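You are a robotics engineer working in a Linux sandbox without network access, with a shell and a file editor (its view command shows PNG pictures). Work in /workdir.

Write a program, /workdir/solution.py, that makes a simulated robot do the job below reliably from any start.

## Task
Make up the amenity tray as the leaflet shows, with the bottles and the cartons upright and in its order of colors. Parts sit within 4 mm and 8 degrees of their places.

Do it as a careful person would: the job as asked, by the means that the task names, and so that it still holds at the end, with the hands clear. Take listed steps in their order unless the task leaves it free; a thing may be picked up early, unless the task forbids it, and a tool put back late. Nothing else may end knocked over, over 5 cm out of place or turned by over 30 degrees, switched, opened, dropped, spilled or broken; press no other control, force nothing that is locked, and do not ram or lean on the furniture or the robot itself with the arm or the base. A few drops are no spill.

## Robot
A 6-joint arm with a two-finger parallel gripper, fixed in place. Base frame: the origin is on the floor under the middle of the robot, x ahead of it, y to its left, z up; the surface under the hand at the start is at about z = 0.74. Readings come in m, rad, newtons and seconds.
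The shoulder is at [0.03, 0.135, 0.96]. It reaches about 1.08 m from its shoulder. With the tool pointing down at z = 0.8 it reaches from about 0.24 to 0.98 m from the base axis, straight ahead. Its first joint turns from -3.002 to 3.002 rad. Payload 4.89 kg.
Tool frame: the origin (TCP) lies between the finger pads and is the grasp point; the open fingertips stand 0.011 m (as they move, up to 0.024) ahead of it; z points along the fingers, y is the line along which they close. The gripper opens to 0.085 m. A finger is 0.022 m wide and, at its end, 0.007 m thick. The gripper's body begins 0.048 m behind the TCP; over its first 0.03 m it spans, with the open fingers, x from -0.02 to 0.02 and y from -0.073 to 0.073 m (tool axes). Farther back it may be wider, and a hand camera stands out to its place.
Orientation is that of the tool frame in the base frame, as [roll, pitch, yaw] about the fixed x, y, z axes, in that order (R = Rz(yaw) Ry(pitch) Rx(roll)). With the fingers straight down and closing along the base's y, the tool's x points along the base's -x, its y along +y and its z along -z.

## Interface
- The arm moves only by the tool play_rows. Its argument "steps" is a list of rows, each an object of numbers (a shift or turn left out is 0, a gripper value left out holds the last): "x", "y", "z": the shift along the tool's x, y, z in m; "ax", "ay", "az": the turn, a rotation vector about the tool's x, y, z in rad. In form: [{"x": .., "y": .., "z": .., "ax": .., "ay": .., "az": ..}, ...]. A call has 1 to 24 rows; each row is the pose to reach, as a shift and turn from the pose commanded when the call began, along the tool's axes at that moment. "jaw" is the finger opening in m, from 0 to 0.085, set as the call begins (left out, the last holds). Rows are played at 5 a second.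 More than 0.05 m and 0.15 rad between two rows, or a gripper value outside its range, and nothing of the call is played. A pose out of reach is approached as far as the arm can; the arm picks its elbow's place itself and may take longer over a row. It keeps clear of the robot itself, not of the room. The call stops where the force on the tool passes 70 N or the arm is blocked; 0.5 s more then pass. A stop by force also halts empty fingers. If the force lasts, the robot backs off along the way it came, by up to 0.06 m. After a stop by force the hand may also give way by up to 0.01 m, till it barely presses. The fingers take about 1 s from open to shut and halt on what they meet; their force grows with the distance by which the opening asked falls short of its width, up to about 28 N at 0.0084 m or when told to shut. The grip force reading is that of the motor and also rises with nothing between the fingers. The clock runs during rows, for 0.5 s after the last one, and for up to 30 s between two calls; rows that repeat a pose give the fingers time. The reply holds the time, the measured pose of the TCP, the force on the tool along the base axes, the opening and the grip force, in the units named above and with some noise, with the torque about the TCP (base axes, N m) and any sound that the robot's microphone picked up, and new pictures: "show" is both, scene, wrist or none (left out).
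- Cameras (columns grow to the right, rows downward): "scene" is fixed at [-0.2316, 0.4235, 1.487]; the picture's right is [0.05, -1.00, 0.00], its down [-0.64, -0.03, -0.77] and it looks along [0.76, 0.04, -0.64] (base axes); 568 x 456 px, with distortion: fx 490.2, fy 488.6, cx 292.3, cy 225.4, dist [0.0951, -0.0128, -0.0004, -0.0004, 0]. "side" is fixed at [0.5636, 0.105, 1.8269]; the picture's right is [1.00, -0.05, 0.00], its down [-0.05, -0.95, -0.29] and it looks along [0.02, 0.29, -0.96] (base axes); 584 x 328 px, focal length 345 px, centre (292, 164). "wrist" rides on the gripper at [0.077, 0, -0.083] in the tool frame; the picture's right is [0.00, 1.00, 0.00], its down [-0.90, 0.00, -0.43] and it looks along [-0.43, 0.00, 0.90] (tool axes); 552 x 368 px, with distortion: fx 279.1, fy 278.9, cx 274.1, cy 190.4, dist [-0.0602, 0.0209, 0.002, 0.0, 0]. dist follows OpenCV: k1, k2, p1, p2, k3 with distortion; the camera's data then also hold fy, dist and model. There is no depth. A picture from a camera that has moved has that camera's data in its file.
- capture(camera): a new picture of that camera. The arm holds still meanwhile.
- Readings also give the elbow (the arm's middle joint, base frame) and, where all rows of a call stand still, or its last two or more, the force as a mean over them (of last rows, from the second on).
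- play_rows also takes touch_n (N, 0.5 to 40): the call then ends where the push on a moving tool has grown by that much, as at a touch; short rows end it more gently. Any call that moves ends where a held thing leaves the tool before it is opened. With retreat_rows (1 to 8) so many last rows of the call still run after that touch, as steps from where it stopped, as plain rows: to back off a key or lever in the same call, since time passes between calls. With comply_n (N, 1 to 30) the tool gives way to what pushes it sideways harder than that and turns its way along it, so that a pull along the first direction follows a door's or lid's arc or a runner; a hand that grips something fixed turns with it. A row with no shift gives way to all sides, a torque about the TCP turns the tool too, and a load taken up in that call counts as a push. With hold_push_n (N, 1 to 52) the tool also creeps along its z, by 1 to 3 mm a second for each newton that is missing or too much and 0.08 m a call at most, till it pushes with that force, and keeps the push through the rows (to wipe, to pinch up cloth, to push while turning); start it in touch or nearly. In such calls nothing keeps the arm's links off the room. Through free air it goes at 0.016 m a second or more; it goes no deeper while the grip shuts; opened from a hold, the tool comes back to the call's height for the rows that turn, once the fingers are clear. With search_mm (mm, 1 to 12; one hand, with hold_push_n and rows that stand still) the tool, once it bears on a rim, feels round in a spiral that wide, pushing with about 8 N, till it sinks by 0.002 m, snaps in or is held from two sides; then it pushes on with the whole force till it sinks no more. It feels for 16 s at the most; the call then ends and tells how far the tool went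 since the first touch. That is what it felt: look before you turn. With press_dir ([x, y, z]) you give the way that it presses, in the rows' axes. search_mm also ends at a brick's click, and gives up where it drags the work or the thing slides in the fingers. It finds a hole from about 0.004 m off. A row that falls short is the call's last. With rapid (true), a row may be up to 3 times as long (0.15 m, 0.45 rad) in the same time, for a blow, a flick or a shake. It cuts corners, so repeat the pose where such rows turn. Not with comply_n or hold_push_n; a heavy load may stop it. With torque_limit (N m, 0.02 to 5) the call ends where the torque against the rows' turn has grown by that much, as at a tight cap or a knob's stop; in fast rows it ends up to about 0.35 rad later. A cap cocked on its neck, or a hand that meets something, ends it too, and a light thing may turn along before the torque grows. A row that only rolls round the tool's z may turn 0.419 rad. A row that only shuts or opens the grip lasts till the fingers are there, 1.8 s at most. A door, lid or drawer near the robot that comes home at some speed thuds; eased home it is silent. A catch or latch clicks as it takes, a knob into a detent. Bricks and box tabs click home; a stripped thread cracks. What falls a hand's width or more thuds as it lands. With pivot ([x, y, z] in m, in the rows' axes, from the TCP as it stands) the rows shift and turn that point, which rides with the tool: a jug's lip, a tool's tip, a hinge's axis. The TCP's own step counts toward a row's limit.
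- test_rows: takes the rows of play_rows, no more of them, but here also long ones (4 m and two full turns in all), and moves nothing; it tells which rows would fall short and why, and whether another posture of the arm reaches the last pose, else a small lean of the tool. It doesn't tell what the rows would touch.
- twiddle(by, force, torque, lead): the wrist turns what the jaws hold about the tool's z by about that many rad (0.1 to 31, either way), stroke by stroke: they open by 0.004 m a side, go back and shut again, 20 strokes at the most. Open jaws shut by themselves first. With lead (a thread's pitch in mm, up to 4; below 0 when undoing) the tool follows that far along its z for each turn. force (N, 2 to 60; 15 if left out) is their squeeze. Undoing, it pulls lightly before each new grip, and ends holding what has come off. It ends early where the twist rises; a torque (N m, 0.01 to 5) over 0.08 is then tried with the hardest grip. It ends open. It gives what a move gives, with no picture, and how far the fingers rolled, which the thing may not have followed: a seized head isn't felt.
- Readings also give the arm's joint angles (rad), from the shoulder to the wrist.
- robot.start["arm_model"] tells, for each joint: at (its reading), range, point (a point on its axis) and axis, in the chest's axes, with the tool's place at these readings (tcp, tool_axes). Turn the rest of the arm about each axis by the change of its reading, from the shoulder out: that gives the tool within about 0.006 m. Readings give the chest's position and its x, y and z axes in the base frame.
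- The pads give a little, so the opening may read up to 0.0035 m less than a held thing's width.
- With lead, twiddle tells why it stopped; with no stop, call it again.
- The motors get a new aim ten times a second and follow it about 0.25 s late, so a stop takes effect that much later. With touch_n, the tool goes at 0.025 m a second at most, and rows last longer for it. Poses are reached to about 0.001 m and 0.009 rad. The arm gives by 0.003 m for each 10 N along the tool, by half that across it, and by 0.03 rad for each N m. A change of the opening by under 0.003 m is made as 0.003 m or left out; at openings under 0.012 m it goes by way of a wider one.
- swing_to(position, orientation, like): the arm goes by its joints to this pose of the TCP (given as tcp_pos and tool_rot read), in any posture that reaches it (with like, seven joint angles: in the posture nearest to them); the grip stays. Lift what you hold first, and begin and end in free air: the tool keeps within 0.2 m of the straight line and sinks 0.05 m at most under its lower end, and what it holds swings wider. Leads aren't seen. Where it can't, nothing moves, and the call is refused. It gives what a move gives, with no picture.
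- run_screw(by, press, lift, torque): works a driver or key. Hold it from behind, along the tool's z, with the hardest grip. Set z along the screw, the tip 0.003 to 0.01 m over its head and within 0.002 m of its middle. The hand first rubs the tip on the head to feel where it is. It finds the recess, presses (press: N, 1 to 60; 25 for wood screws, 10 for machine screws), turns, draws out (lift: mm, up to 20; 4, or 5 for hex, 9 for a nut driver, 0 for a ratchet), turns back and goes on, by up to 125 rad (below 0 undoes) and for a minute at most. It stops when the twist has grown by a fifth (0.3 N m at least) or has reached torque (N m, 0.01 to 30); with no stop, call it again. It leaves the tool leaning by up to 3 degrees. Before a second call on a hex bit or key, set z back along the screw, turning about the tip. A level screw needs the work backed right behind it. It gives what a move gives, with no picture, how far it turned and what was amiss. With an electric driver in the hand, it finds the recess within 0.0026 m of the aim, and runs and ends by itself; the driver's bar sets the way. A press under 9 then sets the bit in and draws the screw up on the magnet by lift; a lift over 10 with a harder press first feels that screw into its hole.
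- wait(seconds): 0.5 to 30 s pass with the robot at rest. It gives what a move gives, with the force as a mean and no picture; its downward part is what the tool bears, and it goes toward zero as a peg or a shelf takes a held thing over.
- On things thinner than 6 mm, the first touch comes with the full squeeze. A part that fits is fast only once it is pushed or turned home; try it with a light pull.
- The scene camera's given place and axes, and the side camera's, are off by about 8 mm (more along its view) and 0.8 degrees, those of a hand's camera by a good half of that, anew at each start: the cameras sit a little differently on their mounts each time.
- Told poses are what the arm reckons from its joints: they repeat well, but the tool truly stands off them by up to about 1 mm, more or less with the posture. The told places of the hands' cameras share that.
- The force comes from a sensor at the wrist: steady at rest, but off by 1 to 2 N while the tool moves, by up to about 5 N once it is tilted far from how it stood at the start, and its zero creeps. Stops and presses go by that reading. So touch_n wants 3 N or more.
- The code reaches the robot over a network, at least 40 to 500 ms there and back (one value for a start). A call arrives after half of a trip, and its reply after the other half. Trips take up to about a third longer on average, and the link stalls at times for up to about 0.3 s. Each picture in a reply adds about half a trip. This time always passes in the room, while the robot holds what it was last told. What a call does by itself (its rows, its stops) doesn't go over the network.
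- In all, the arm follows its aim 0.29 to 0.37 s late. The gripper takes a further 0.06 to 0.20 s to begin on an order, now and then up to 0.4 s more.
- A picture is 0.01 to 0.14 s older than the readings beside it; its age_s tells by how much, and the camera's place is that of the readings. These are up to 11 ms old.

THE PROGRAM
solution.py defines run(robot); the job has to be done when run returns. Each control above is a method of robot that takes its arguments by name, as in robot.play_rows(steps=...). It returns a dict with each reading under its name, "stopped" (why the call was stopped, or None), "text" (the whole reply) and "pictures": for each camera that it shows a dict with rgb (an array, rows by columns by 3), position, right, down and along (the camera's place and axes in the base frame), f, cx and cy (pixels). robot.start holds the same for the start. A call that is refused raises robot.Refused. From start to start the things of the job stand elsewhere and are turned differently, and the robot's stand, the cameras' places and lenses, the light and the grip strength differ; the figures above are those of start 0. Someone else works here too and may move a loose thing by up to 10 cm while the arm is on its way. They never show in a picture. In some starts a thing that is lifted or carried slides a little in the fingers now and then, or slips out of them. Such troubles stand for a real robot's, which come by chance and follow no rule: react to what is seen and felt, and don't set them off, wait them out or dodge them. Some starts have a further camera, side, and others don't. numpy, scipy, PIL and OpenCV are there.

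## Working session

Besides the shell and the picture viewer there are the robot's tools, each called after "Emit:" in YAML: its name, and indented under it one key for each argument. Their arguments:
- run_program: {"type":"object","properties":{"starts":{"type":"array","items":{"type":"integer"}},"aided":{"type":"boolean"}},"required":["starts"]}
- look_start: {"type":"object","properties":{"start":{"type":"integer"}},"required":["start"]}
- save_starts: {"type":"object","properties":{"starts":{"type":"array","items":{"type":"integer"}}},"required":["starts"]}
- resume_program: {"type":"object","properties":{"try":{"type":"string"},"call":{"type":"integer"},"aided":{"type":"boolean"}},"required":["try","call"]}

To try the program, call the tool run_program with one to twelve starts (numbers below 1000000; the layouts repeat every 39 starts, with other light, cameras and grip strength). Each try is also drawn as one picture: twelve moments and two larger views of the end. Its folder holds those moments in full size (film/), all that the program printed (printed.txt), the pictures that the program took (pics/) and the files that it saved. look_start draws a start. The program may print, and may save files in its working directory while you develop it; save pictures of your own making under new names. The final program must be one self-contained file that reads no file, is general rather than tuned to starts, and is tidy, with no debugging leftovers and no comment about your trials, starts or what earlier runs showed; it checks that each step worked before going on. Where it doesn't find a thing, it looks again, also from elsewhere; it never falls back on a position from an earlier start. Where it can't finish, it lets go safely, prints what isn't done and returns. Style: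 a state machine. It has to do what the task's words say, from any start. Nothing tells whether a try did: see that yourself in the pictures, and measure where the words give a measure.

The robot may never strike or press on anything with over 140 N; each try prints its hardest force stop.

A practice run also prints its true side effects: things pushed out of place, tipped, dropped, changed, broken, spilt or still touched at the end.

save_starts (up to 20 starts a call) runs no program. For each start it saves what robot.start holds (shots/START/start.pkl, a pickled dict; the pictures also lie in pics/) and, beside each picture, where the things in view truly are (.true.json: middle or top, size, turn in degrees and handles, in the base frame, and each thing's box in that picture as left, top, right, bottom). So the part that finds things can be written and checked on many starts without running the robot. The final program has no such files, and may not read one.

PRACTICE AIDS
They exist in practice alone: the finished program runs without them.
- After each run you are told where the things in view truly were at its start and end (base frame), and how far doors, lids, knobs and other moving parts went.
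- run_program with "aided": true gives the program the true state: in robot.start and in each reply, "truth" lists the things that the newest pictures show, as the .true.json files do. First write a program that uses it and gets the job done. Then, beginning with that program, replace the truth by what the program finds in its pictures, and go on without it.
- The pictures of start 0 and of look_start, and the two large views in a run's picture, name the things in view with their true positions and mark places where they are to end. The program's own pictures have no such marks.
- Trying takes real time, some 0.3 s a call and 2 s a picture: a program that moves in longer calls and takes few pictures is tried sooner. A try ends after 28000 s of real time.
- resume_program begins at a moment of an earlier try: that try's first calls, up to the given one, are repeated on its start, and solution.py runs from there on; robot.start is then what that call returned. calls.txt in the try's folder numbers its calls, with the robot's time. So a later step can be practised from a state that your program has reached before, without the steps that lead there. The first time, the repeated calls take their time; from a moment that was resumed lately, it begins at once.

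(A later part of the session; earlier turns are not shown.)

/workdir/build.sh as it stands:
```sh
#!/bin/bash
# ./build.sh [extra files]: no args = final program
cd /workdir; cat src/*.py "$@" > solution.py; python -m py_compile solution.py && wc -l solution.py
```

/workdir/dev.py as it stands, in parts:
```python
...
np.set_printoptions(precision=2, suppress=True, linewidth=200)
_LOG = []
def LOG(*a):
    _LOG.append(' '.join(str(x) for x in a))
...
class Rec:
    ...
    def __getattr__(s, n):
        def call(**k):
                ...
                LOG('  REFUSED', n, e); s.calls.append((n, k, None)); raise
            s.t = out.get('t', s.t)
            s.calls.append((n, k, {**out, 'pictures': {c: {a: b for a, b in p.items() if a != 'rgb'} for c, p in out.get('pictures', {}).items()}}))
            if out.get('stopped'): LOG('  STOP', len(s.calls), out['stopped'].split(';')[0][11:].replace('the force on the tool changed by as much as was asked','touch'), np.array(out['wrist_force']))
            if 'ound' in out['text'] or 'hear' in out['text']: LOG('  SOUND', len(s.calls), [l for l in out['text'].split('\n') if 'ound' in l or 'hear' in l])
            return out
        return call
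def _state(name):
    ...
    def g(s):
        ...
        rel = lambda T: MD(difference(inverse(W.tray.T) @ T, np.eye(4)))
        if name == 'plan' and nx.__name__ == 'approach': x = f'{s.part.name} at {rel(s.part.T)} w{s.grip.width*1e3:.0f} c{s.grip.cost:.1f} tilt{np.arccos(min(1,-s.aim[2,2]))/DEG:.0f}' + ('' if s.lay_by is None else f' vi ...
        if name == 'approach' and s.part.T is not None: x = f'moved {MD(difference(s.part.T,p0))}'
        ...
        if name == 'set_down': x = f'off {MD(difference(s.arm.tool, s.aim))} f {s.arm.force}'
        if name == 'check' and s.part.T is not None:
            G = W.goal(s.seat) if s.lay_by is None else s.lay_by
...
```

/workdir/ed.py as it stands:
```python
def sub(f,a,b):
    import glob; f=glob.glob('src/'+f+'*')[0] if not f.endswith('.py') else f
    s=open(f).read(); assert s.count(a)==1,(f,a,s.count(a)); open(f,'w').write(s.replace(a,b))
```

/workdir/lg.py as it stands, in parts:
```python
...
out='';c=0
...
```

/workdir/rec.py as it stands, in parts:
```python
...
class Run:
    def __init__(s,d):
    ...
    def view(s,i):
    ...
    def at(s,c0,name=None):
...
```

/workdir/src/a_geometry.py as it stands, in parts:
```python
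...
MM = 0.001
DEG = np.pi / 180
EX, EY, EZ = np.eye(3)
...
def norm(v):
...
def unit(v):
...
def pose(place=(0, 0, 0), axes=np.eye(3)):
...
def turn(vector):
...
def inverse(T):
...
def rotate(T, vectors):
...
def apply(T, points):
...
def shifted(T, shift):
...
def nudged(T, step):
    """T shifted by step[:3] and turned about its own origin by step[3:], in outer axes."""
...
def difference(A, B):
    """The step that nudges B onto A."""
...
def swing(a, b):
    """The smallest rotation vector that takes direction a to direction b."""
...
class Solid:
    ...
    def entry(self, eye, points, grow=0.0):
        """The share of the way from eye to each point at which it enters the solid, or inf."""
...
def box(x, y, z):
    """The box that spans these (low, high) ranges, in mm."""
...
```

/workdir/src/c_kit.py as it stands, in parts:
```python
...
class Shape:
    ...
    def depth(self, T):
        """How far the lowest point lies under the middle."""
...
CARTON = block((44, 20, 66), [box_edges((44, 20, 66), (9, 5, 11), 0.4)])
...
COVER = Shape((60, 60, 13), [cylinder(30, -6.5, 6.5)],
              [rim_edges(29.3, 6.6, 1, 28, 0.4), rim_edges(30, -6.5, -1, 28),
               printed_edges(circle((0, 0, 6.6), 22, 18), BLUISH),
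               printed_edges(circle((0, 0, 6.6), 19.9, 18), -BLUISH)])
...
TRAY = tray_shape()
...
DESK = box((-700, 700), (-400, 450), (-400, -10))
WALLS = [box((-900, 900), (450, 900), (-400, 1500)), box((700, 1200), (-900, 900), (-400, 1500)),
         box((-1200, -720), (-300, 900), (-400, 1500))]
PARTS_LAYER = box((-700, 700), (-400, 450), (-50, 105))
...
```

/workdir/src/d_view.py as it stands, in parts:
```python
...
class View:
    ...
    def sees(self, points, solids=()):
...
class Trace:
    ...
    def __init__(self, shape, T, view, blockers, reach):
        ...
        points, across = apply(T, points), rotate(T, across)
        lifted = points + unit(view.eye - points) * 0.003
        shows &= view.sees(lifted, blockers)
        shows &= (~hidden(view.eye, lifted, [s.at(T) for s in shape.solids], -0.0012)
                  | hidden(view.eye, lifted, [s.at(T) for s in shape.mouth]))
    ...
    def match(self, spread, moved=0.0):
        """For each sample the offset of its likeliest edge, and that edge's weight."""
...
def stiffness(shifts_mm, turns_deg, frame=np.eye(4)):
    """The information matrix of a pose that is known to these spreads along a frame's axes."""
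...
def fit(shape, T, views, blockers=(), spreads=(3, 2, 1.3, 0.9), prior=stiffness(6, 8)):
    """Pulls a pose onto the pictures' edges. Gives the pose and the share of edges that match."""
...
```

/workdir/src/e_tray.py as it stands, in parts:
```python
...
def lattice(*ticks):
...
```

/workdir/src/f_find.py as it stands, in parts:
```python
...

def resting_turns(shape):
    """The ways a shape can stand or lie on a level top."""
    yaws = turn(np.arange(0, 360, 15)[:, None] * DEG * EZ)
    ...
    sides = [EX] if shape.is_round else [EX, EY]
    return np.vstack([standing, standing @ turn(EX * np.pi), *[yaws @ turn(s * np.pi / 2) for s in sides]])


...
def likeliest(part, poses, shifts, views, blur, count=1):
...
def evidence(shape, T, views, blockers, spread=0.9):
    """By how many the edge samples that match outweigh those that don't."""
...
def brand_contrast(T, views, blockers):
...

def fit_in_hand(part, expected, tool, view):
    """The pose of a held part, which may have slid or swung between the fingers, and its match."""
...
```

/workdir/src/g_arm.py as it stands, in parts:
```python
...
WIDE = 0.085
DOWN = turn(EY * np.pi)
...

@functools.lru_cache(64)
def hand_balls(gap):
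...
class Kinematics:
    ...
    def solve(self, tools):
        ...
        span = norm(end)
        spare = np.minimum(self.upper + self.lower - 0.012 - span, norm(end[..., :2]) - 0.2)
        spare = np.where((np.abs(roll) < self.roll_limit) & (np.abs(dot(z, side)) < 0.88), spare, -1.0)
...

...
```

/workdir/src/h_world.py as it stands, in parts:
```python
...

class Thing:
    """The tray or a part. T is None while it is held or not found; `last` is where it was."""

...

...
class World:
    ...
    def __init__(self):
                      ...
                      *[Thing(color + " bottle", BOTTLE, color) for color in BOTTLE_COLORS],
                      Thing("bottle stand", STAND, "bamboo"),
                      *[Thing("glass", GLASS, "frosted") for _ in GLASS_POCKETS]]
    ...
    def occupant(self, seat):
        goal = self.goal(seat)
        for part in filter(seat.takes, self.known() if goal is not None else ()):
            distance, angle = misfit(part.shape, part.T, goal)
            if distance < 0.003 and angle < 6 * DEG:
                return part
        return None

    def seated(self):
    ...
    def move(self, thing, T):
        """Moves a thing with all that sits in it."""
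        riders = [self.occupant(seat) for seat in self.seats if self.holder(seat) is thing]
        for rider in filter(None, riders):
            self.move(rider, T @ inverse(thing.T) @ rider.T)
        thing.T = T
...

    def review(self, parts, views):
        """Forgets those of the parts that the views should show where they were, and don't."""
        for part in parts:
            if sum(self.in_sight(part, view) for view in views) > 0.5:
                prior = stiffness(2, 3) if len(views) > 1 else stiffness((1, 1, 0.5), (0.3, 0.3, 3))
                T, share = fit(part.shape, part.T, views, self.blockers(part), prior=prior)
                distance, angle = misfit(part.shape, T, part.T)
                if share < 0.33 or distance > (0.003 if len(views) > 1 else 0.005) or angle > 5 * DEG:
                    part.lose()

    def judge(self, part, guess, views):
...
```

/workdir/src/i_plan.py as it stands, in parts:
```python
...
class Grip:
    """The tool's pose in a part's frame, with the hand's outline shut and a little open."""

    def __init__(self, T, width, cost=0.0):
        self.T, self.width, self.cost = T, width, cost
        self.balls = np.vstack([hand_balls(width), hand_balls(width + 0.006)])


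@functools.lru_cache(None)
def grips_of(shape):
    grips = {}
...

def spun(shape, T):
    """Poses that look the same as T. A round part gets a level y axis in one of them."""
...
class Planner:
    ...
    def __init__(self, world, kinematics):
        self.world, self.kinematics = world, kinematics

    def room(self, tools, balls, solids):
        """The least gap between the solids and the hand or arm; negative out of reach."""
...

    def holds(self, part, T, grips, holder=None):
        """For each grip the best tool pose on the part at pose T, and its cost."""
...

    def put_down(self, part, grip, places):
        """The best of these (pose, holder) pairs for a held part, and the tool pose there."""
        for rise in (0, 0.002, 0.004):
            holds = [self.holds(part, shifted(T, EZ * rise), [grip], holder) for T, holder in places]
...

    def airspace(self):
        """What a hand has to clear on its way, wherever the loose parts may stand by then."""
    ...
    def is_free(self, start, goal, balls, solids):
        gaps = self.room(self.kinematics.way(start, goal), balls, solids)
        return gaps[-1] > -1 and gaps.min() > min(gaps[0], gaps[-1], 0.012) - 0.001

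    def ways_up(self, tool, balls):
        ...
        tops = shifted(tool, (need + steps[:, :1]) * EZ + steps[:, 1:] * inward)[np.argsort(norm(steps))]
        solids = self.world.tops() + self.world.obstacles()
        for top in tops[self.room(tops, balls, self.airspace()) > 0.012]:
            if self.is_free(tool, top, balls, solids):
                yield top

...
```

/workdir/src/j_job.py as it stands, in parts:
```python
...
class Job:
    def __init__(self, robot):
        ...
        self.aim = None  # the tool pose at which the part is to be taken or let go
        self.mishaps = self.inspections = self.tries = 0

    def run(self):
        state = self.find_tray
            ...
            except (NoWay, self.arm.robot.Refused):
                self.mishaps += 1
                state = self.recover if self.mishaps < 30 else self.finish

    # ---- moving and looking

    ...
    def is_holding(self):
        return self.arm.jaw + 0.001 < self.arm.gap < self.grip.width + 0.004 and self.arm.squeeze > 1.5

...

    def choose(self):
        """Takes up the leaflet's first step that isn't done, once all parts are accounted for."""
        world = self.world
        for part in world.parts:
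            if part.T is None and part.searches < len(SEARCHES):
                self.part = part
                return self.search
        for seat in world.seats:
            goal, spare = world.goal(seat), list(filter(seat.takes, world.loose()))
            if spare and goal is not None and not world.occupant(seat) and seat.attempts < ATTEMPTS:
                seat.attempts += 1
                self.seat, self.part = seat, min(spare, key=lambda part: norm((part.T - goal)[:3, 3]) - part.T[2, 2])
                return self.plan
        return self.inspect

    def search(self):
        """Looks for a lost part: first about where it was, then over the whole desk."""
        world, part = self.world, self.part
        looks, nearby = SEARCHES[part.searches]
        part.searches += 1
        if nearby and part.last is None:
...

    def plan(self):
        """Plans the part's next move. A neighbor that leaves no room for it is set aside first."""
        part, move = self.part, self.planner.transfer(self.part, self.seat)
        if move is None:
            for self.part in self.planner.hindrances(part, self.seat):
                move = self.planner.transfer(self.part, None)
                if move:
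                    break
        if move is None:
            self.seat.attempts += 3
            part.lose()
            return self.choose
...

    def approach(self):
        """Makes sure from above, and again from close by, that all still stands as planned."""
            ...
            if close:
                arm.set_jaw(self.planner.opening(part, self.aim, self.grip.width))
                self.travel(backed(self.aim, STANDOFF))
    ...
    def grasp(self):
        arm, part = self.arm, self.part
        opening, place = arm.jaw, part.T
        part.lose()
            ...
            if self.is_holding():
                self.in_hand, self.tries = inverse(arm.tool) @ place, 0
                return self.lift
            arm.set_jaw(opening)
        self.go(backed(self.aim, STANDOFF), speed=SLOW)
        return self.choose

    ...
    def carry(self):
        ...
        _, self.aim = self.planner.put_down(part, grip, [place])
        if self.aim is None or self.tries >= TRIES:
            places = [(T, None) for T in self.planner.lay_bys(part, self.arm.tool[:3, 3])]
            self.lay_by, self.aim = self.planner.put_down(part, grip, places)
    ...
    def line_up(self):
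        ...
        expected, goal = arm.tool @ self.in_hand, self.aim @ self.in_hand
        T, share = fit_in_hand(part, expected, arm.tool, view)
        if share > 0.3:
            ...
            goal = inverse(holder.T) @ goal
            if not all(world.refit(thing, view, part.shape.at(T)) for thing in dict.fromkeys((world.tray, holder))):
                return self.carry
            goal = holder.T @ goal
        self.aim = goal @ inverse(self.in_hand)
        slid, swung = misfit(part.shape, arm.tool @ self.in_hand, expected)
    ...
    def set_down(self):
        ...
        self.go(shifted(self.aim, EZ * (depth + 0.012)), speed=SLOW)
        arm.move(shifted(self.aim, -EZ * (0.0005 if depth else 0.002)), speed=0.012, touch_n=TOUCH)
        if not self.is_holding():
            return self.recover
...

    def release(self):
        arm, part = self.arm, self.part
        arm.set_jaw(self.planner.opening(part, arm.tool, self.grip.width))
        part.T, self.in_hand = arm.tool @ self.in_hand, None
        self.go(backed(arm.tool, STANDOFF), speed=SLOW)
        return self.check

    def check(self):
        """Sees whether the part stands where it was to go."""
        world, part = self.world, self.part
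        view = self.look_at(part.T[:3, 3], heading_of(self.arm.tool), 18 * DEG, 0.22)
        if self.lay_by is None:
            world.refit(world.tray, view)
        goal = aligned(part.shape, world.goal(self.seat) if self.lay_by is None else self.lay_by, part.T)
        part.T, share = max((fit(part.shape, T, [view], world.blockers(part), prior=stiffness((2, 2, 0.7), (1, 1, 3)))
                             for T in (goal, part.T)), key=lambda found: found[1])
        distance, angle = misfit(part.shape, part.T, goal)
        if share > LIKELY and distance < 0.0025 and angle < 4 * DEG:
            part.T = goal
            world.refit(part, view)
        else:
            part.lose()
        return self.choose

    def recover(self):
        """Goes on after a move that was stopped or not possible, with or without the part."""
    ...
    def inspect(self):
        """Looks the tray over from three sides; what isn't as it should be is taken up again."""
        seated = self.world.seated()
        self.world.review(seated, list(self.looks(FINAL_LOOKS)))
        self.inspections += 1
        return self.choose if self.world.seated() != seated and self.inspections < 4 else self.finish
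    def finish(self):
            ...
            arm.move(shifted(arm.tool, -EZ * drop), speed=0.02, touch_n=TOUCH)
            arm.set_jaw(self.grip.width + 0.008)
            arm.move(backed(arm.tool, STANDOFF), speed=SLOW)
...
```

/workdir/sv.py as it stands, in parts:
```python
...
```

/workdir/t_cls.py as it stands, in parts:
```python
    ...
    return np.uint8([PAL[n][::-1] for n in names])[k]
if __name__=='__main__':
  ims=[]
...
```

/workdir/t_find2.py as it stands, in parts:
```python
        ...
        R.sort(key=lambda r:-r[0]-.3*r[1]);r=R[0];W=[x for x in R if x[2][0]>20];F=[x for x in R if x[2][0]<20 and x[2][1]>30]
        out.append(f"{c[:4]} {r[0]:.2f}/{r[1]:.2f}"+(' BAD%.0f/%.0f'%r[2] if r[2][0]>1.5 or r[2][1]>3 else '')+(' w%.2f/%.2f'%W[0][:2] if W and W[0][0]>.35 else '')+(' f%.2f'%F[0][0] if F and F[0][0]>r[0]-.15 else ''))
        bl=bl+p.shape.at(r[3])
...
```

```bash
cd /workdir && cp -r src /tmp/src_run010 && python - <<'EOF'
from ed import sub
# ---- kit, view
sub('c_kit','''WALLS = [box((-900, 900), (450, 900), (-400, 1500)), box((700, 1200), (-900, 900), (-400, 1500)),
         box((-1200, -720), (-300, 900), (-400, 1500))]''','''WALLS = [box((-900, 900), (445, 900), (-400, 1500)), box((700, 1200), (-900, 900), (-400, 1500)),
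         box((-1200, -700), (-900, 900), (-400, 1500))]''')
sub('d_view','''        lifted = points + unit(view.eye - points) * 0.003
        shows &= view.sees(lifted, blockers)
''','''        lifted = points + unit(view.eye - points) * 0.003
        shows &= view.sees(points + unit(view.eye - points) * 0.001, blockers)
''')
# ---- find
sub('f_find','''def resting_turns(shape):
    """The ways a shape can stand or lie on a level top."""''','''def resting_turns(shape, lying=90 * DEG):
    """The ways a shape can stand or lie on a level top."""''')
sub('f_find','*[yaws @ turn(s * np.pi / 2) for s in sides]','*[yaws @ turn(s * lying) for s in sides]')
s=open('src/f_find.py').read()
s=s[:s.index('def fit_in_hand')]+'''def fit_in_hand(part, in_hand, tool, view):
    """The pose of a held part, which may have slid, swung or come square in the fingers, and its match."""
    across = in_hand[1, :3]
    face = across * ((1, 1, 0) if part.shape.is_round else np.abs(across) == np.abs(across).max())
    skew = swing(rotate(in_hand, face), EY)
    squarings = turn(np.linspace(0, 1, 1 + round(norm(skew) / (6 * DEG)))[:, None] * skew)
    swings = np.vstack(tool @ turn(np.arange(-50, 51, 5)[:, None] * DEG * EY) @ squarings[:, None] @ in_hand)
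    slides = rotate(tool, lattice(np.arange(-12, 13, 1.5), [0], np.arange(-9, 19, 1.5)) * MM)
    prior = stiffness((0.7, 0.5, 0.7), np.add((0.3, 1.5, 0.2), norm(skew) / DEG / 8), tool)
    fits = [fit(part.shape, T, [view], (), (4, 2.5, 1.8, 1.3), prior)
            for T in (tool @ in_hand, *likeliest(part, swings, slides, [view], 0.001, 3))]
    scores = [evidence(part.shape, T, [view], (), 1.3) for T, _ in fits]
    return fits[np.argmax(scores) if max(scores) > 1.1 * scores[0] + 2 else 0]
'''
open('src/f_find.py','w').write(s)
# ---- world
sub('h_world','''class Thing:''','''def sits_at(shape, T, goal):
    """Whether a shape at T is down in its place, as far as pictures can tell."""
    distance, angle = misfit(shape, T, goal)
    raised = (apply(aligned(shape, T, goal), shape.hull) - apply(goal, shape.hull))[:, 2].max()
    return distance < 0.004 and angle < 6 * DEG and raised < 0.0035


class Thing:''')
sub('h_world','''        for part in filter(seat.takes, self.known() if goal is not None else ()):
            distance, angle = misfit(part.shape, part.T, goal)
            if distance < 0.003 and angle < 6 * DEG:
                return part
        return None
''','''        parts = filter(seat.takes, self.known() if goal is not None else ())
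        return next((part for part in parts if sits_at(part.shape, part.T, goal)), None)

    def riders(self, thing):
        return list(filter(None, [self.occupant(seat) for seat in self.seats if self.holder(seat) is thing]))

    @contextlib.contextmanager
    def without(self, parts):
        poses = {part: part.T for part in parts}
        for part in poses:
            part.T = None
        yield
        for part, T in poses.items():
            part.T = T
''')
sub('h_world','''        riders = [self.occupant(seat) for seat in self.seats if self.holder(seat) is thing]
        for rider in filter(None, riders):
''','''        for rider in self.riders(thing):
''')
sub('h_world','''        """Forgets those of the parts that the views should show where they were, and don't."""
        for part in parts:
            if sum(self.in_sight(part, view) for view in views) > 0.5:
                prior = stiffness(2, 3) if len(views) > 1 else stiffness((1, 1, 0.5), (0.3, 0.3, 3))
                T, share = fit(part.shape, part.T, views, self.blockers(part), prior=prior)
                distance, angle = misfit(part.shape, T, part.T)
                if share < 0.33 or distance > (0.003 if len(views) > 1 else 0.005) or angle > 5 * DEG:
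                    part.lose()
''','''        """Forgets the parts that the views should show where they were, and don't. Riders vouch for their holder."""
        for part in [part for part in parts if not self.riders(part) and self.is_gone(part, views)]:
            part.lose()
''')
sub('h_world','''    def review(self''','''    def follow_tray(self, views):
        """Finds the tray anew, in case it has been moved."""
        guesses = [self.tray.T] + [find_tray(view)[0] for view in views]
        level = stiffness((9, 9, 0.02), (0.02, 0.02, 3))
        T, share = max((fit(TRAY, shifted(guess, EZ * (self.tray.T - guess)[2, 3]), views,
                            [solid.at(guess @ inverse(self.tray.T))
                             for part in self.seated() for solid in part.shape.at(part.T)],
                            (6, 4, 2.5, 1.5, 1), level) for guess in guesses), key=lambda found: found[1])
        if share > LIKELY:
            self.move(self.tray, T)

    def is_gone(self, part, views):
        views = [view for view in views if self.in_sight(part, view) > 0.45]
        if not views:
            return False
        prior = stiffness(1, 2) if len(views) > 1 else stiffness((1, 1, 0.5), (0.3, 0.3, 3))
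        T, share = fit(part.shape, part.T, views, self.blockers(part), prior=prior)
        distance, angle = misfit(part.shape, T, part.T)
        return share < 0.33 or distance > (0.0035 if len(views) > 1 else 0.005) or angle > 5 * DEG

    def is_upside_down(self, part, views):
        return right_way_up(part.shape, part.T, views, self.blockers(part))[0][2, 2] < 0

    def review(self''')
# ---- plan
sub('i_plan','''    def __init__(self, T, width, cost=0.0):
        self.T, self.width, self.cost = T, width, cost
        self.balls = np.vstack([hand_balls(width), hand_balls(width + 0.006)])
''','''    def __init__(self, T, width, cost=0.0, span=None):
        self.T, self.width, self.cost = T, width, cost
        self.is_proper, self.span = span is None, span or width

    @property
    def balls(self):
        """The hand's outline, shut and a little open."""
        return np.vstack([hand_balls(self.width), hand_balls(self.span + 0.006)])

    def clears(self, shape):
        balls = hand_balls(self.span + 0.004)
        return gap_to(shape.solids, apply(self.T, balls[:, :3]), balls[:, 3]) > 0.001
''')
sub('i_plan','''    """The tool's pose in a part's frame, with the hand's outline shut and a little open."""''','''    """The tool's pose in a part's frame. A makeshift grip has to span more than the part's width."""''')
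s=open('src/i_plan.py').read()
a,b=s.index('def grips_of'),s.index('def spun')
s=s[:a]+'''def proper_grips(shape):
    """Grips with the pads flat on a part. The low cover may also be taken with the pads' corners."""
    grips, sides = {}, (0, -8, 8) if shape is COVER else (0,)
    for across, width, xs, zs, aims in FACES[shape]:
        face, tip = box(xs, (-1, 1), zs), fingertip(width * MM)
        for (x, z, cost), pitch, bite, side in itertools.product(aims, range(-180, 180, 15), BITES, sides):
            aim = pose(np.array([x, 0, z]) * MM) @ turn(EY * pitch * DEG) @ DOWN
            ahead = face.entry(apply(aim, -EZ), aim[:3, 3]) - 1 + bite * MM
            grip = Grip(across @ aim @ pose((side * MM, 0, ahead - tip)), width * MM, cost + 12 / bite + abs(side) / 3)
            if grip.clears(shape):
                grips.setdefault(tuple(np.round(grip.T, 4).flat), grip)
    return list(grips.values())


@functools.lru_cache(None)
def makeshift_grips(shape):
    """Grips that take a part askew or by little of it: good enough to bring it to a free spot."""
    grips, draw = [], np.random.default_rng(0).uniform
    pad = lattice(np.linspace(-11, 11, 5), [0], range(-32, 1, 4)) * MM
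    for (across, width, xs, zs, _), _ in itertools.product(FACES[shape], range(600 if shape.is_round else 3000)):
        aim = np.array([draw(xs[0] + 4, xs[1] - 4), 0, draw(zs[0] + 3, zs[1] - 3)])
        skew, side, beyond = unit(draw(-1, 1, 3) * (1, 0, 1)) * max(draw(-10, 28), 0) * DEG, draw(-5, 5), draw(1.5, 9)
        tip = (turn(EZ * draw(0, 15 * DEG) * shape.is_round) @ across @ pose(aim * MM) @ turn(EY * draw(-np.pi, np.pi))
               @ turn(skew) @ pose(np.array([side, 0, beyond + width / 2 * abs(skew[0])]) * MM))
        ends = apply(tip, pad + EY * 0.1), apply(tip, pad - EY * 0.1)
        high, low = (0.1 - 0.2 * min(solid.entry(*ends[::s]).min() for solid in shape.solids) for s in (1, -1))
        span = max(round(high + low, 3), width * MM)
        grip = Grip(tip @ pose((0, (high - low) / 2, -fingertip(width * MM))), width * MM,
                    3 + norm(skew) / (6 * DEG) + norm(aim) / 12 + 6 / beyond, span)
        if span < min(WIDE - 0.008, width * MM + 0.016) and grip.clears(shape):
            grips.append(grip)
    return grips


'''+s[b:]
a,b=s.index('    def holds('),s.index('    def put_down')
s=s[:a]+'''    def tightness(self, tools, balls, part, holder):
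        """A cost for how little room the hand has at these poses and on its way in; inf for none."""
        obstacles = self.world.obstacles(part, holder)
        under = self.room(tools, balls, self.world.tops() + (holder.shape.at(holder.T) if holder else []))
        beside = np.where(under > 0.0014, ROOMY, 0)
        for poses in (tools, backed(tools, STANDOFF)):
            free = beside > 0.001
            if free.any():
                beside[free] = np.minimum(beside[free], self.room(poses[free], balls[free], obstacles))
        costs = 2 * shortfall(under, 0.004) + 5 * shortfall(beside, 0.012) + shortfall(beside, ROOMY)
        return np.where(beside > 0.001, costs, np.inf)

    def holds(self, part, T, grips, holder=None):
        """For each grip the best tool pose on the part at pose T, and its cost."""
        tools = spun(part.shape, T)[:, None] @ np.array([grip.T for grip in grips])
        tilt, roll = np.arccos(np.clip(-tools[..., 2, 2], -1, 1)), np.abs(tools[..., 2, 1])
        spare = np.min([self.kinematics.solve(poses)[0]
                        for poses in (tools, backed(tools, STANDOFF), shifted(tools, EZ * LIFT))], 0)
        costs, options = np.full(tilt.shape, np.inf), np.argwhere((tilt < 63 * DEG) & (roll < 0.68) & (spare > 0))
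        for first in range(0, len(options), 500):
            spins, kinds = options[first:first + 500].T
            balls = np.array([grips[k].balls for k in kinds])
            costs[spins, kinds] = self.tightness(tools[spins, kinds], balls, part, holder)
        costs += (tilt / (30 * DEG)) ** 2 + tilt + (roll / 0.2) ** 2 + shortfall(np.abs(spare), 0.04)
        for failed in self.failures:
            costs += 6 * shortfall(norm(((tools - failed) * (1, 1, 1, 25)).reshape(*costs.shape, -1)), 1.5)
        best = costs.argmin(0), np.arange(len(grips))
        return tools[best], costs[best]

    def lay_bys(self, part, near):
        """The poses in which a part can be left on a free spot of the desk.

        A cover doesn't stay on its edge; it is left aslant, to settle on its rim.
        """
        spots = apply(self.world.room, lattice(range(-450, 451, 50), (-230, -270), [-10]) * MM)
        clear = np.min([solid.distance(spots) for solid in self.world.obstacles(part)], 0)
        radius = norm((spots - self.kinematics.base)[:, :2])
        sideways = np.abs(apply(inverse(self.world.room), spots)[:, 0])
        spot = spots[np.argmin(30 * shortfall(clear, 0.17) + 30 * shortfall(radius, 0.56) + norm(spots - near)
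                               + 3 * np.maximum(sideways - 0.35, 0))]
        turns = resting_turns(part.shape, (58 if part.shape is COVER else 90) * DEG)
        turns = pose(axes=self.world.room[:3, :3]) @ turns
        return shifted(turns, spot + part.shape.depth(turns)[:, None] * EZ)

    def seating(self, part, seat, grips):
        """The cost of seating a part with each grip."""
        goal, holder = self.world.goal(seat), self.world.holder(seat)
        is_clear = gap_to(self.world.obstacles(part, holder), apply(goal, part.shape.hull)) > 0
        return np.where([is_clear and grip.is_proper for grip in grips], self.holds(part, goal, grips, holder)[1], np.inf)

    def transfer(self, part, seat, makeshift):
        """The next move of a part towards its seat, or without a seat to a free spot.

        Gives the grip, the tool pose that takes it, and the lay-by pose where the part has to be
        set down first (None if it goes straight to the seat); or None if nothing works.
        """
        grips = proper_grips(part.shape)
        if makeshift:
            more = makeshift_grips(part.shape)
            grips = grips + list(itertools.compress(more, np.isfinite(self.holds(part, part.T, more)[1])))
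        effort = np.array([grip.cost for grip in grips]) + 9
        tools, pick = self.holds(part, part.T, grips)
        put = self.seating(part, seat, grips) if seat else pick
        direct = pick + effort + put
        if np.isinf(pick.min() + put.min()):
            return None
        if seat and direct.min() < 21:
            return grips[direct.argmin()], tools[direct.argmin()], None
        stops = list(self.lay_bys(part, part.T[:3, 3]))
        at_stop = [self.holds(part, T, grips)[1] for T in stops]
        if seat:
            to_go = np.array([np.inf] * len(stops) + [0])
            stops, at_stop = stops + [None], at_stop + [put]
        else:
            to_go = np.array([10 * (1 - T[2, 2]) for T in stops])
        for _ in range(3):
            onward = at_stop + to_go[:, None] + effort
            to_go = np.minimum(to_go, (at_stop + onward.min(0)).min(1))
        stop, k = np.unravel_index((onward + pick).argmin(), onward.shape)
        return (grips[k], tools[k], stops[stop]) if np.isfinite(onward[stop, k] + pick[k]) else None

    def hindrances(self, part, seat, makeshift):
        """The fewest neighbors that have to go before a part can be taken and seated.

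        Seated ones come into question only along with makeshift grips.
        """
        def has_room(gone):
            with world.without(gone):
                return np.isfinite(self.holds(part, part.T, grips)[1].min() + self.seating(part, seat, proper).min())

        world, proper = self.world, proper_grips(part.shape)
        grips = proper + (makeshift_grips(part.shape) if makeshift else [])
        hull = apply(np.array([part.T, world.goal(seat)]), part.shape.hull).reshape(-1, 3)
        gaps = {other: other.shape.distance(apply(inverse(other.T), hull)).min() for other in world.known()}
        others = (world.seated() if makeshift else []) + sorted(world.loose(), key=gaps.get, reverse=True)
        gone = [other for other in others if other not in (part, world.holder(seat)) and gaps[other] < 0.14]
        if not gone or not has_room(gone):
            return []
        for other in list(gone):
            if has_room(set(gone) - {other}):
                gone.remove(other)
        return [top for other in reversed(gone) for top in world.riders(other) or [other]]

    def next_move(self, part, seat):
        """The part to move next so that this one gets into its seat, with its move; or None."""
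        for makeshift in (False, True):
            move = self.transfer(part, seat, makeshift)
            if move:
                return part, *move
            for other in self.hindrances(part, seat, makeshift):
                move = self.transfer(other, None, makeshift)
                if move:
                    return other, *move
        return None

'''+s[b:]
open('src/i_plan.py','w').write(s)
sub('i_plan','''        self.world, self.kinematics = world, kinematics
''','''        self.world, self.kinematics = world, kinematics
        self.failures = []  # tool poses at which something went wrong
''')
sub('i_plan','for rise in (0, 0.002, 0.004):','for rise in (0, 0.002, 0.004) if places[0][1] else (0, 0.003, 0.007, 0.012):')
sub('i_plan','return gaps[-1] > -1 and gaps.min()','return gaps[-1] > -0.003 and gaps.min()')
sub('g_arm','@functools.lru_cache(64)','@functools.lru_cache(256)')
sub('g_arm','self.upper + self.lower - 0.012 - span','self.upper + self.lower - 0.008 - span')
# ---- job
s=open('src/j_job.py').read()
a,b=s.index('    def choose('),s.index('    def search(')
s=s[:a]+'''    def choose(self):
        """Goes on with the step in hand, or the leaflet's first undone one, once all is accounted for."""
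        world = self.world
        if self.doubts_tray:
            world.follow_tray(list(self.looks(FINAL_LOOKS)))
            self.doubts_tray = False
        for part in world.parts:
            if part.T is None and part.searches < len(SEARCHES):
                self.part = part
                return self.search
        for seat in filter(None, [self.seat] + world.seats):
            goal, spare = world.goal(seat), list(filter(seat.takes, world.loose()))
            if spare and goal is not None and not world.occupant(seat) and seat.attempts < ATTEMPTS:
                seat.attempts += 1
                self.seat, self.part = seat, min(spare, key=lambda part: norm((part.T - goal)[:3, 3]) - part.T[2, 2])
                return self.plan
        self.seat = None
        return self.inspect

'''+s[b:]
a,b=s.index('    def plan('),s.index('    def approach(')
s=s[:a]+'''    def plan(self):
        """Plans the part's next move. A neighbor that leaves no room for it is set aside first."""
        move = self.planner.next_move(self.part, self.seat)
        if move is None:
            self.seat.attempts += 3
            self.part.lose()
            return self.choose
        self.part, self.grip, self.aim, self.lay_by = move
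        return self.approach

'''+s[b:]
open('src/j_job.py','w').write(s)
sub('j_job','''        self.mishaps = self.inspections = self.tries = 0
''','''        self.mishaps = self.inspections = self.tries = 0
        self.doubts_tray = False
''')
sub('j_job','''                self.mishaps += 1
''','''                self.mishaps += 1
                if state in (self.approach, self.lift):
                    self.planner.failures.append(self.aim)
''')
sub('j_job','self.planner.opening(part, self.aim, self.grip.width)','self.planner.opening(part, self.aim, self.grip.span)')
sub('j_job','self.planner.opening(part, arm.tool, self.grip.width)','self.planner.opening(part, arm.tool, self.grip.span)')
sub('j_job','self.arm.gap < self.grip.width + 0.004','self.arm.gap < self.grip.span + 0.004')
sub('j_job','arm.set_jaw(self.grip.width + 0.008)','arm.set_jaw(self.grip.span + 0.008)')
sub('j_job','''            arm.set_jaw(opening)
        self.go(''','''            arm.set_jaw(opening)
        self.planner.failures.append(self.aim)
        self.go(''')
sub('j_job','''        if self.aim is None or self.tries >= TRIES:
''','''        if self.aim is not None and self.lay_by is None and self.tries >= TRIES:
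            self.planner.failures.append(self.aim)
            self.aim = None
        if self.aim is None:
''')
sub('j_job','fit_in_hand(part, expected, arm.tool, view)','fit_in_hand(part, self.in_hand, arm.tool, view)')
sub('j_job','''dict.fromkeys((world.tray, holder))):
                return self.carry
''','''dict.fromkeys((world.tray, holder))):
                self.doubts_tray = True
                return self.carry
''')
sub('j_job','''        arm.move(shifted(self.aim, -EZ * (0.0005 if depth else 0.002)), speed=0.012, touch_n=TOUCH)
''','''        bottom = shifted(self.aim, -EZ * (0.0005 if depth else 0.002))
        arm.move(bottom, speed=0.012, touch_n=TOUCH)
        if 0.002 < arm.tool[2, 3] - self.aim[2, 3] < depth - 0.0012 and self.is_holding():
            arm.move(bottom, speed=0.008, touch_n=2 * TOUCH)
''')
sub('j_job','''        distance, angle = misfit(part.shape, part.T, goal)
        if share > LIKELY and distance < 0.0025 and angle < 4 * DEG:
            part.T = goal
            world.refit(part, view)
''','''        if share > LIKELY and sits_at(part.shape, part.T, goal):
            part.T = goal if self.lay_by is None else world.rested(part.shape, part.T)
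            world.refit(part, view)
''')
sub('j_job','''        seated = self.world.seated()
        self.world.review(seated, list(self.looks(FINAL_LOOKS)))
''','''        seated, views = self.world.seated(), list(self.looks(FINAL_LOOKS))
        self.world.review(seated, views)
        for part in self.world.seated():
            if part.shape is CARTON and self.world.is_upside_down(part, views):
                part.lose()
''')
EOF
cat > t1.py <<'EOF'
from rec import *
import time
def desc(m,W):
    if m is None: return None
    p,g,tool,stop=m
    return f'{p.name} tilt{np.arccos(-tool[2,2])/DEG:.0f} roll{np.arcsin(tool[2,1])/DEG:.0f} w{g.width*1e3:.0f}/{g.span*1e3:.0f} c{g.cost:.1f} at{(g.T[:3,3]*1e3).round()} '+('seat' if stop is None else f'z{stop[2,2]:.1f} {((inverse(W.room)@stop)[:3,3]*1e3).round()}')
if __name__=='__main__':
  for sh in FACES:
    t=time.time(); print(len(proper_grips(sh)),len(makeshift_grips(sh)),round(time.time()-t,1),end=' | ')
  for d,c,name,si in [('010*66',49,'bottle stand',0),('010*45',49,'bottle stand',0),('010*75',204,'glass',6),('010*39',94,'white bottle',2)]:
    R=Run(d); W=R.before(c); P=Planner(W,Kinematics(R.start)); seat=W.seats[si]; p=[q for q in W.loose() if q.name==name][0]; print(d)
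    for k in range(4):
        t=time.time(); m=P.next_move(p,seat); print('  ',desc(m,W),round(time.time()-t,1))
        if m is None or m[3] is None: break
        m[0].T=m[3]
  R=Run('008*12'); W=R.before(49); P=Planner(W,Kinematics(R.start))
  for seat in W.seats:
    p=[q for q in W.loose() if seat.takes(q)][0]
    if W.seats.index(seat) in (0,7,9,10):
      p.T=p.T@turn(EX*np.pi); print('flip',p.name)
      for k in range(5):
        t=time.time(); m=P.next_move(p,seat); print('  ',desc(m,W),round(time.time()-t,1))
        if m is None or m[3] is None: break
        m[0].T=m[3]
    p.T=W.goal(seat)
EOF
python t1.py
```

```text
804 3646 1.1 | 680 4748 1.1 | 460 5701 1.1 | 460 5327 1.1 | 378 1002 0.4 | 209 1011 0.4 | 360 600 0.2 | 010*66
   bottle stand tilt14 roll-14 w46/52 c7.6 at[-4.  4. 20.] z1.0 [ 450. -230.    6.] 7.3
   bottle stand tilt0 roll0 w46/46 c0.9 at[-0.  0. 24.] seat 0.2
010*45
   bottle stand tilt6 roll0 w46/52 c7.6 at[-4.  4. 20.] z1.0 [ 350. -230.    6.] 8.1
   bottle stand tilt0 roll-0 w46/46 c0.9 at[-0.  0. 24.] seat 0.2
010*75
   glass tilt29 roll-23 w52/52 c6.7 at[ 16.   2. -30.] z0.0 [ 350. -270.   17.] 5.4
   glass tilt45 roll0 w54/54 c0.5 at[ 1.  0. 23.] seat 0.4
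010*39
   white bottle tiltnan roll-0 w22/22 c2.9 at[-14.   0.  38.] z0.0 [ 300. -270.    5.] 5.9
   white bottle tilt45 roll-0 w32/32 c1.1 at[-13.   0.  23.] seat 0.6
flip bottle stand
   bottle stand tilt30 roll-0 w46/46 c0.5 at[ -8.   0. -13.] z-0.0 [-450. -270.   76.] 7.4
   bottle stand tilt45 roll-0 w46/46 c1.1 at[24.  0. 24.] seat 0.2
flip glass cover
   None 40.8
flip saucer
   saucer tilt45 roll0 w56/56 c1.1 at[-15.   0. -15.] z0.0 [-400. -230.   32.] 6.2
   saucer tilt45 roll0 w56/56 c1.1 at[15.  0. 15.] z1.0 [-400. -230.   -1.] 6.3
   saucer tilt0 roll0 w56/56 c1.5 at[-0.  0. 21.] seat 0.1
flip soap
   soap tilt45 roll0 w36/36 c0.9 at[ 17.   0. -17.] z0.0 [-400. -230.   21.] 4.3
   soap tilt60 roll-0 w36/36 c1.5 at[-14.   0.  24.] seat 0.1/workdir/t1.py:6: RuntimeWarning: invalid value encountered in arccos
  return f'{p.name} tilt{np.arccos(-tool[2,2])/DEG:.0f} roll{np.arcsin(tool[2,1])/DEG:.0f} w{g.width*1e3:.0f}/{g.span*1e3:.0f} c{g.cost:.1f} at{(g.T[:3,3]*1e3).round()} '+('seat' if stop is None else f'z{stop[2,2]:.1f} {((inverse(W.room)@stop)[:3,3]*1e3).round()}')
```

```bash
cd /workdir && python - <<'EOF'
from ed import sub
sub('i_plan','''        turns = resting_turns(part.shape, (58 if part.shape is COVER else 90) * DEG)
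        turns = pose(axes=self.world.room[:3, :3]) @ turns
        return shifted(turns, spot + part.shape.depth(turns)[:, None] * EZ)
''','''        lying, hover = (65 * DEG, 0.02) if part.shape is COVER else (90 * DEG, 0.0)
        turns = pose(axes=self.world.room[:3, :3]) @ resting_turns(part.shape, lying)
        heights = part.shape.depth(turns) + hover * (np.abs(turns[:, 2, 2]) < 0.9)
        return shifted(turns, spot + heights[:, None] * EZ)
''')
EOF
cat > t2.py <<'EOF'
from t1 import *
R=Run('008*12'); W=R.before(49); P=Planner(W,Kinematics(R.start))
for seat in W.seats:
    p=[q for q in W.loose() if seat.takes(q)][0]
    if W.seats.index(seat) in (7,):
      p.T=p.T@turn(EX*np.pi); print('flip',p.name)
      for k in range(5):
        t=time.time(); m=P.next_move(p,seat); print('  ',desc(m,W),round(time.time()-t,1))
        if m is None or m[3] is None: break
        m[0].T=m[3]
    p.T=W.goal(seat)
for d in sorted(glob.glob('runs/010*')):
    R=Run(d); o=[]
    for k,x in enumerate(R.snap):
        if x['name'] not in('inspect','search','approach','check'): continue
        W=R.world(k-1); V=R.views(x['c0'],x['c1']); kn=W.known()
        if x['name']=='check':
            W=R.world(k); p=W.parts[x['part']]
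            if p.T is not None and x['lay_by'] is None and W.is_upside_down(p,V): o.append(f'{x["c0"]} FLIP {p.name}')
            continue
        if x['name']=='approach':
            for v in V: W.review(W.loose(),[v])
        else: W.review(W.known(),V)
        l=[p.name for p in kn if p.T is None]
        if l: o.append(f'{x["c0"]} {x["name"]} {l}')
        if x['name']=='inspect':
            o.append(' '.join('%.2f/%.2f'%tuple(brand_contrast(p.T@f,V,W.blockers(p)) for f in (np.eye(4),turn(EX*np.pi))) for p in W.seated() if p.shape is CARTON))
            T0=W.tray.T; W.move(W.tray,nudged(T0,[.05,.03,0,0,0,.2])); W.follow_tray(V); o.append(str(difference(W.tray.T,T0)[[0,1,5]]*1e3))
            break
    print(d,*o,sep=' | ',flush=True)
EOF
python t2.py
```

```text
flip glass cover
   glass cover tilt60 roll-0 w60/60 c4.2 at[-10.   0. -15.] z0.4 [ 450. -270.   40.] 11.8
   glass cover tilt35 roll0 w60/60 c0.5 at[1. 0. 2.] seat 1.2
runs/010_start39 | 198 approach ['glass'] | 0.39/0.00 0.54/0.00 1.24/0.00 | [-0.36 -0.36  1.98]
runs/010_start41 | 302 approach ['soap'] | 0.38/0.00 0.36/0.00 0.76/0.00 | [-0.29 -0.3   7.81]
runs/010_start42 | 94 approach ['white bottle'] | 344 FLIP glass cover | 0.29/0.00 0.29/0.00 0.65/0.00 | [-0.54 -0.06 11.41]
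runs/010_start45 | 365 approach ['glass'] | 460 FLIP glass cover | 0.51/0.00 0.44/0.00 1.13/0.00 | [ 0.65 -0.14 -1.45]
runs/010_start49 | 0.57/0.00 0.67/0.00 1.45/0.00 | [0.01 0.21 1.06]
runs/010_start66 | 0.61/0.00 0.65/0.00 1.36/0.00 | [-0.53  0.01  1.99]
runs/010_start75 | 0.52/0.00 0.47/0.00 1.06/0.00 | [ 0.42 -0.18  0.06]
runs/010_start77 | 0.71/0.00 0.59/0.00 1.31/0.00 | [-0.01  0.3   1.62]
```

```bash
cd /workdir && python - <<'EOF'
from ed import sub
s=open('src/j_job.py').read()
a,b=s.index('    def release('),s.index('    def recover(')
s=s[:a]+'''    def release(self):
        """Lets go. A part that was only set aside may settle, so it has to be found anew."""
        arm, part = self.arm, self.part
        arm.set_jaw(self.planner.opening(part, arm.tool, self.grip.span))
        part.last, self.in_hand = arm.tool @ self.in_hand, None
        self.go(backed(arm.tool, STANDOFF), speed=SLOW)
        return self.check if self.lay_by is None else self.choose

    def check(self):
        """Sees whether the part sits in its seat."""
        world, part = self.world, self.part
        view = self.look_at(part.last[:3, 3], heading_of(self.arm.tool), 18 * DEG, 0.22)
        world.refit(world.tray, view, part.shape.at(part.last))
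        goal = aligned(part.shape, world.goal(self.seat), part.last)
        T, share = max((fit(part.shape, guess, [view], world.blockers(part), prior=stiffness((2, 2, 0.7), (1, 1, 3)))
                        for guess in (goal, part.last)), key=lambda found: found[1])
        if share > LIKELY and sits_at(part.shape, T, goal):
            part.T = goal
            world.refit(part, view)
            if world.is_upside_down(part, [view]):
                part.lose()
        return self.choose

'''+s[b:]
open('src/j_job.py','w').write(s)
sub('j_job','if part.shape is CARTON and self.world.is_upside_down(part, views):','if not self.world.riders(part) and self.world.is_upside_down(part, views):')
sub('h_world','''        return right_way_up(part.shape, part.T, views, self.blockers(part))[0][2, 2] < 0
''','''        """Tells of a seated block, which fits its seat either way up, whether it stands on its head."""
        return not part.shape.is_round and right_way_up(part.shape, part.T, views, self.blockers(part))[0][2, 2] < 0
''')
# a part that was just let go still counts as an obstacle for ways
sub('i_plan','''    def airspace(self):''','''    def surroundings(self):
        """All that a hand may meet down among the parts, those just let go included."""
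        left = [part for part in self.world.parts if part.T is None and part.last is not None]
        return self.world.tops() + self.world.obstacles() + [s for part in left for s in part.shape.at(part.last)]

    def airspace(self):''')
sub('i_plan','''        solids = self.world.tops() + self.world.obstacles()
''','''        solids = self.surroundings()
''')
sub('i_plan','''self.is_free(
                start, goal, balls, self.world.tops() + self.world.obstacles()):''','''self.is_free(start, goal, balls, self.surroundings()):''')
sub('j_job','self.in_hand, self.tries = inverse(arm.tool) @ place, 0','self.in_hand, self.tries, part.last = inverse(arm.tool) @ part.last, 0, None')
sub('j_job','opening, place = arm.jaw, part.T','opening = arm.jaw')
sub('dev.py',"            s.t = out.get('t', s.t)\n","            s.t = out.get('t', s.t)\n            if s.t > _CAP: raise SystemError('dev time cap')\n            if 'leant' in out['text']: LOG('  LEANT', [l for l in out['text'].split('\\n') if 'leant' in l])\n")
sub('dev.py',"_LOG = []\n","_LOG = []; _CAP = 1700\n")
sub('dev.py',"w{s.grip.width*1e3:.0f} c","w{s.grip.width*1e3:.0f}{\"\" if s.grip.is_proper else \"MS\"} c")
sub('dev.py',"        if name == 'check' and s.part.T is not None:","        if name == 'check' and s.part.T is None: x = 'FAIL'\n        if name == 'check' and s.part.T is not None:")
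EOF
./build.sh dev.py
```

```text
1904 solution.py
```

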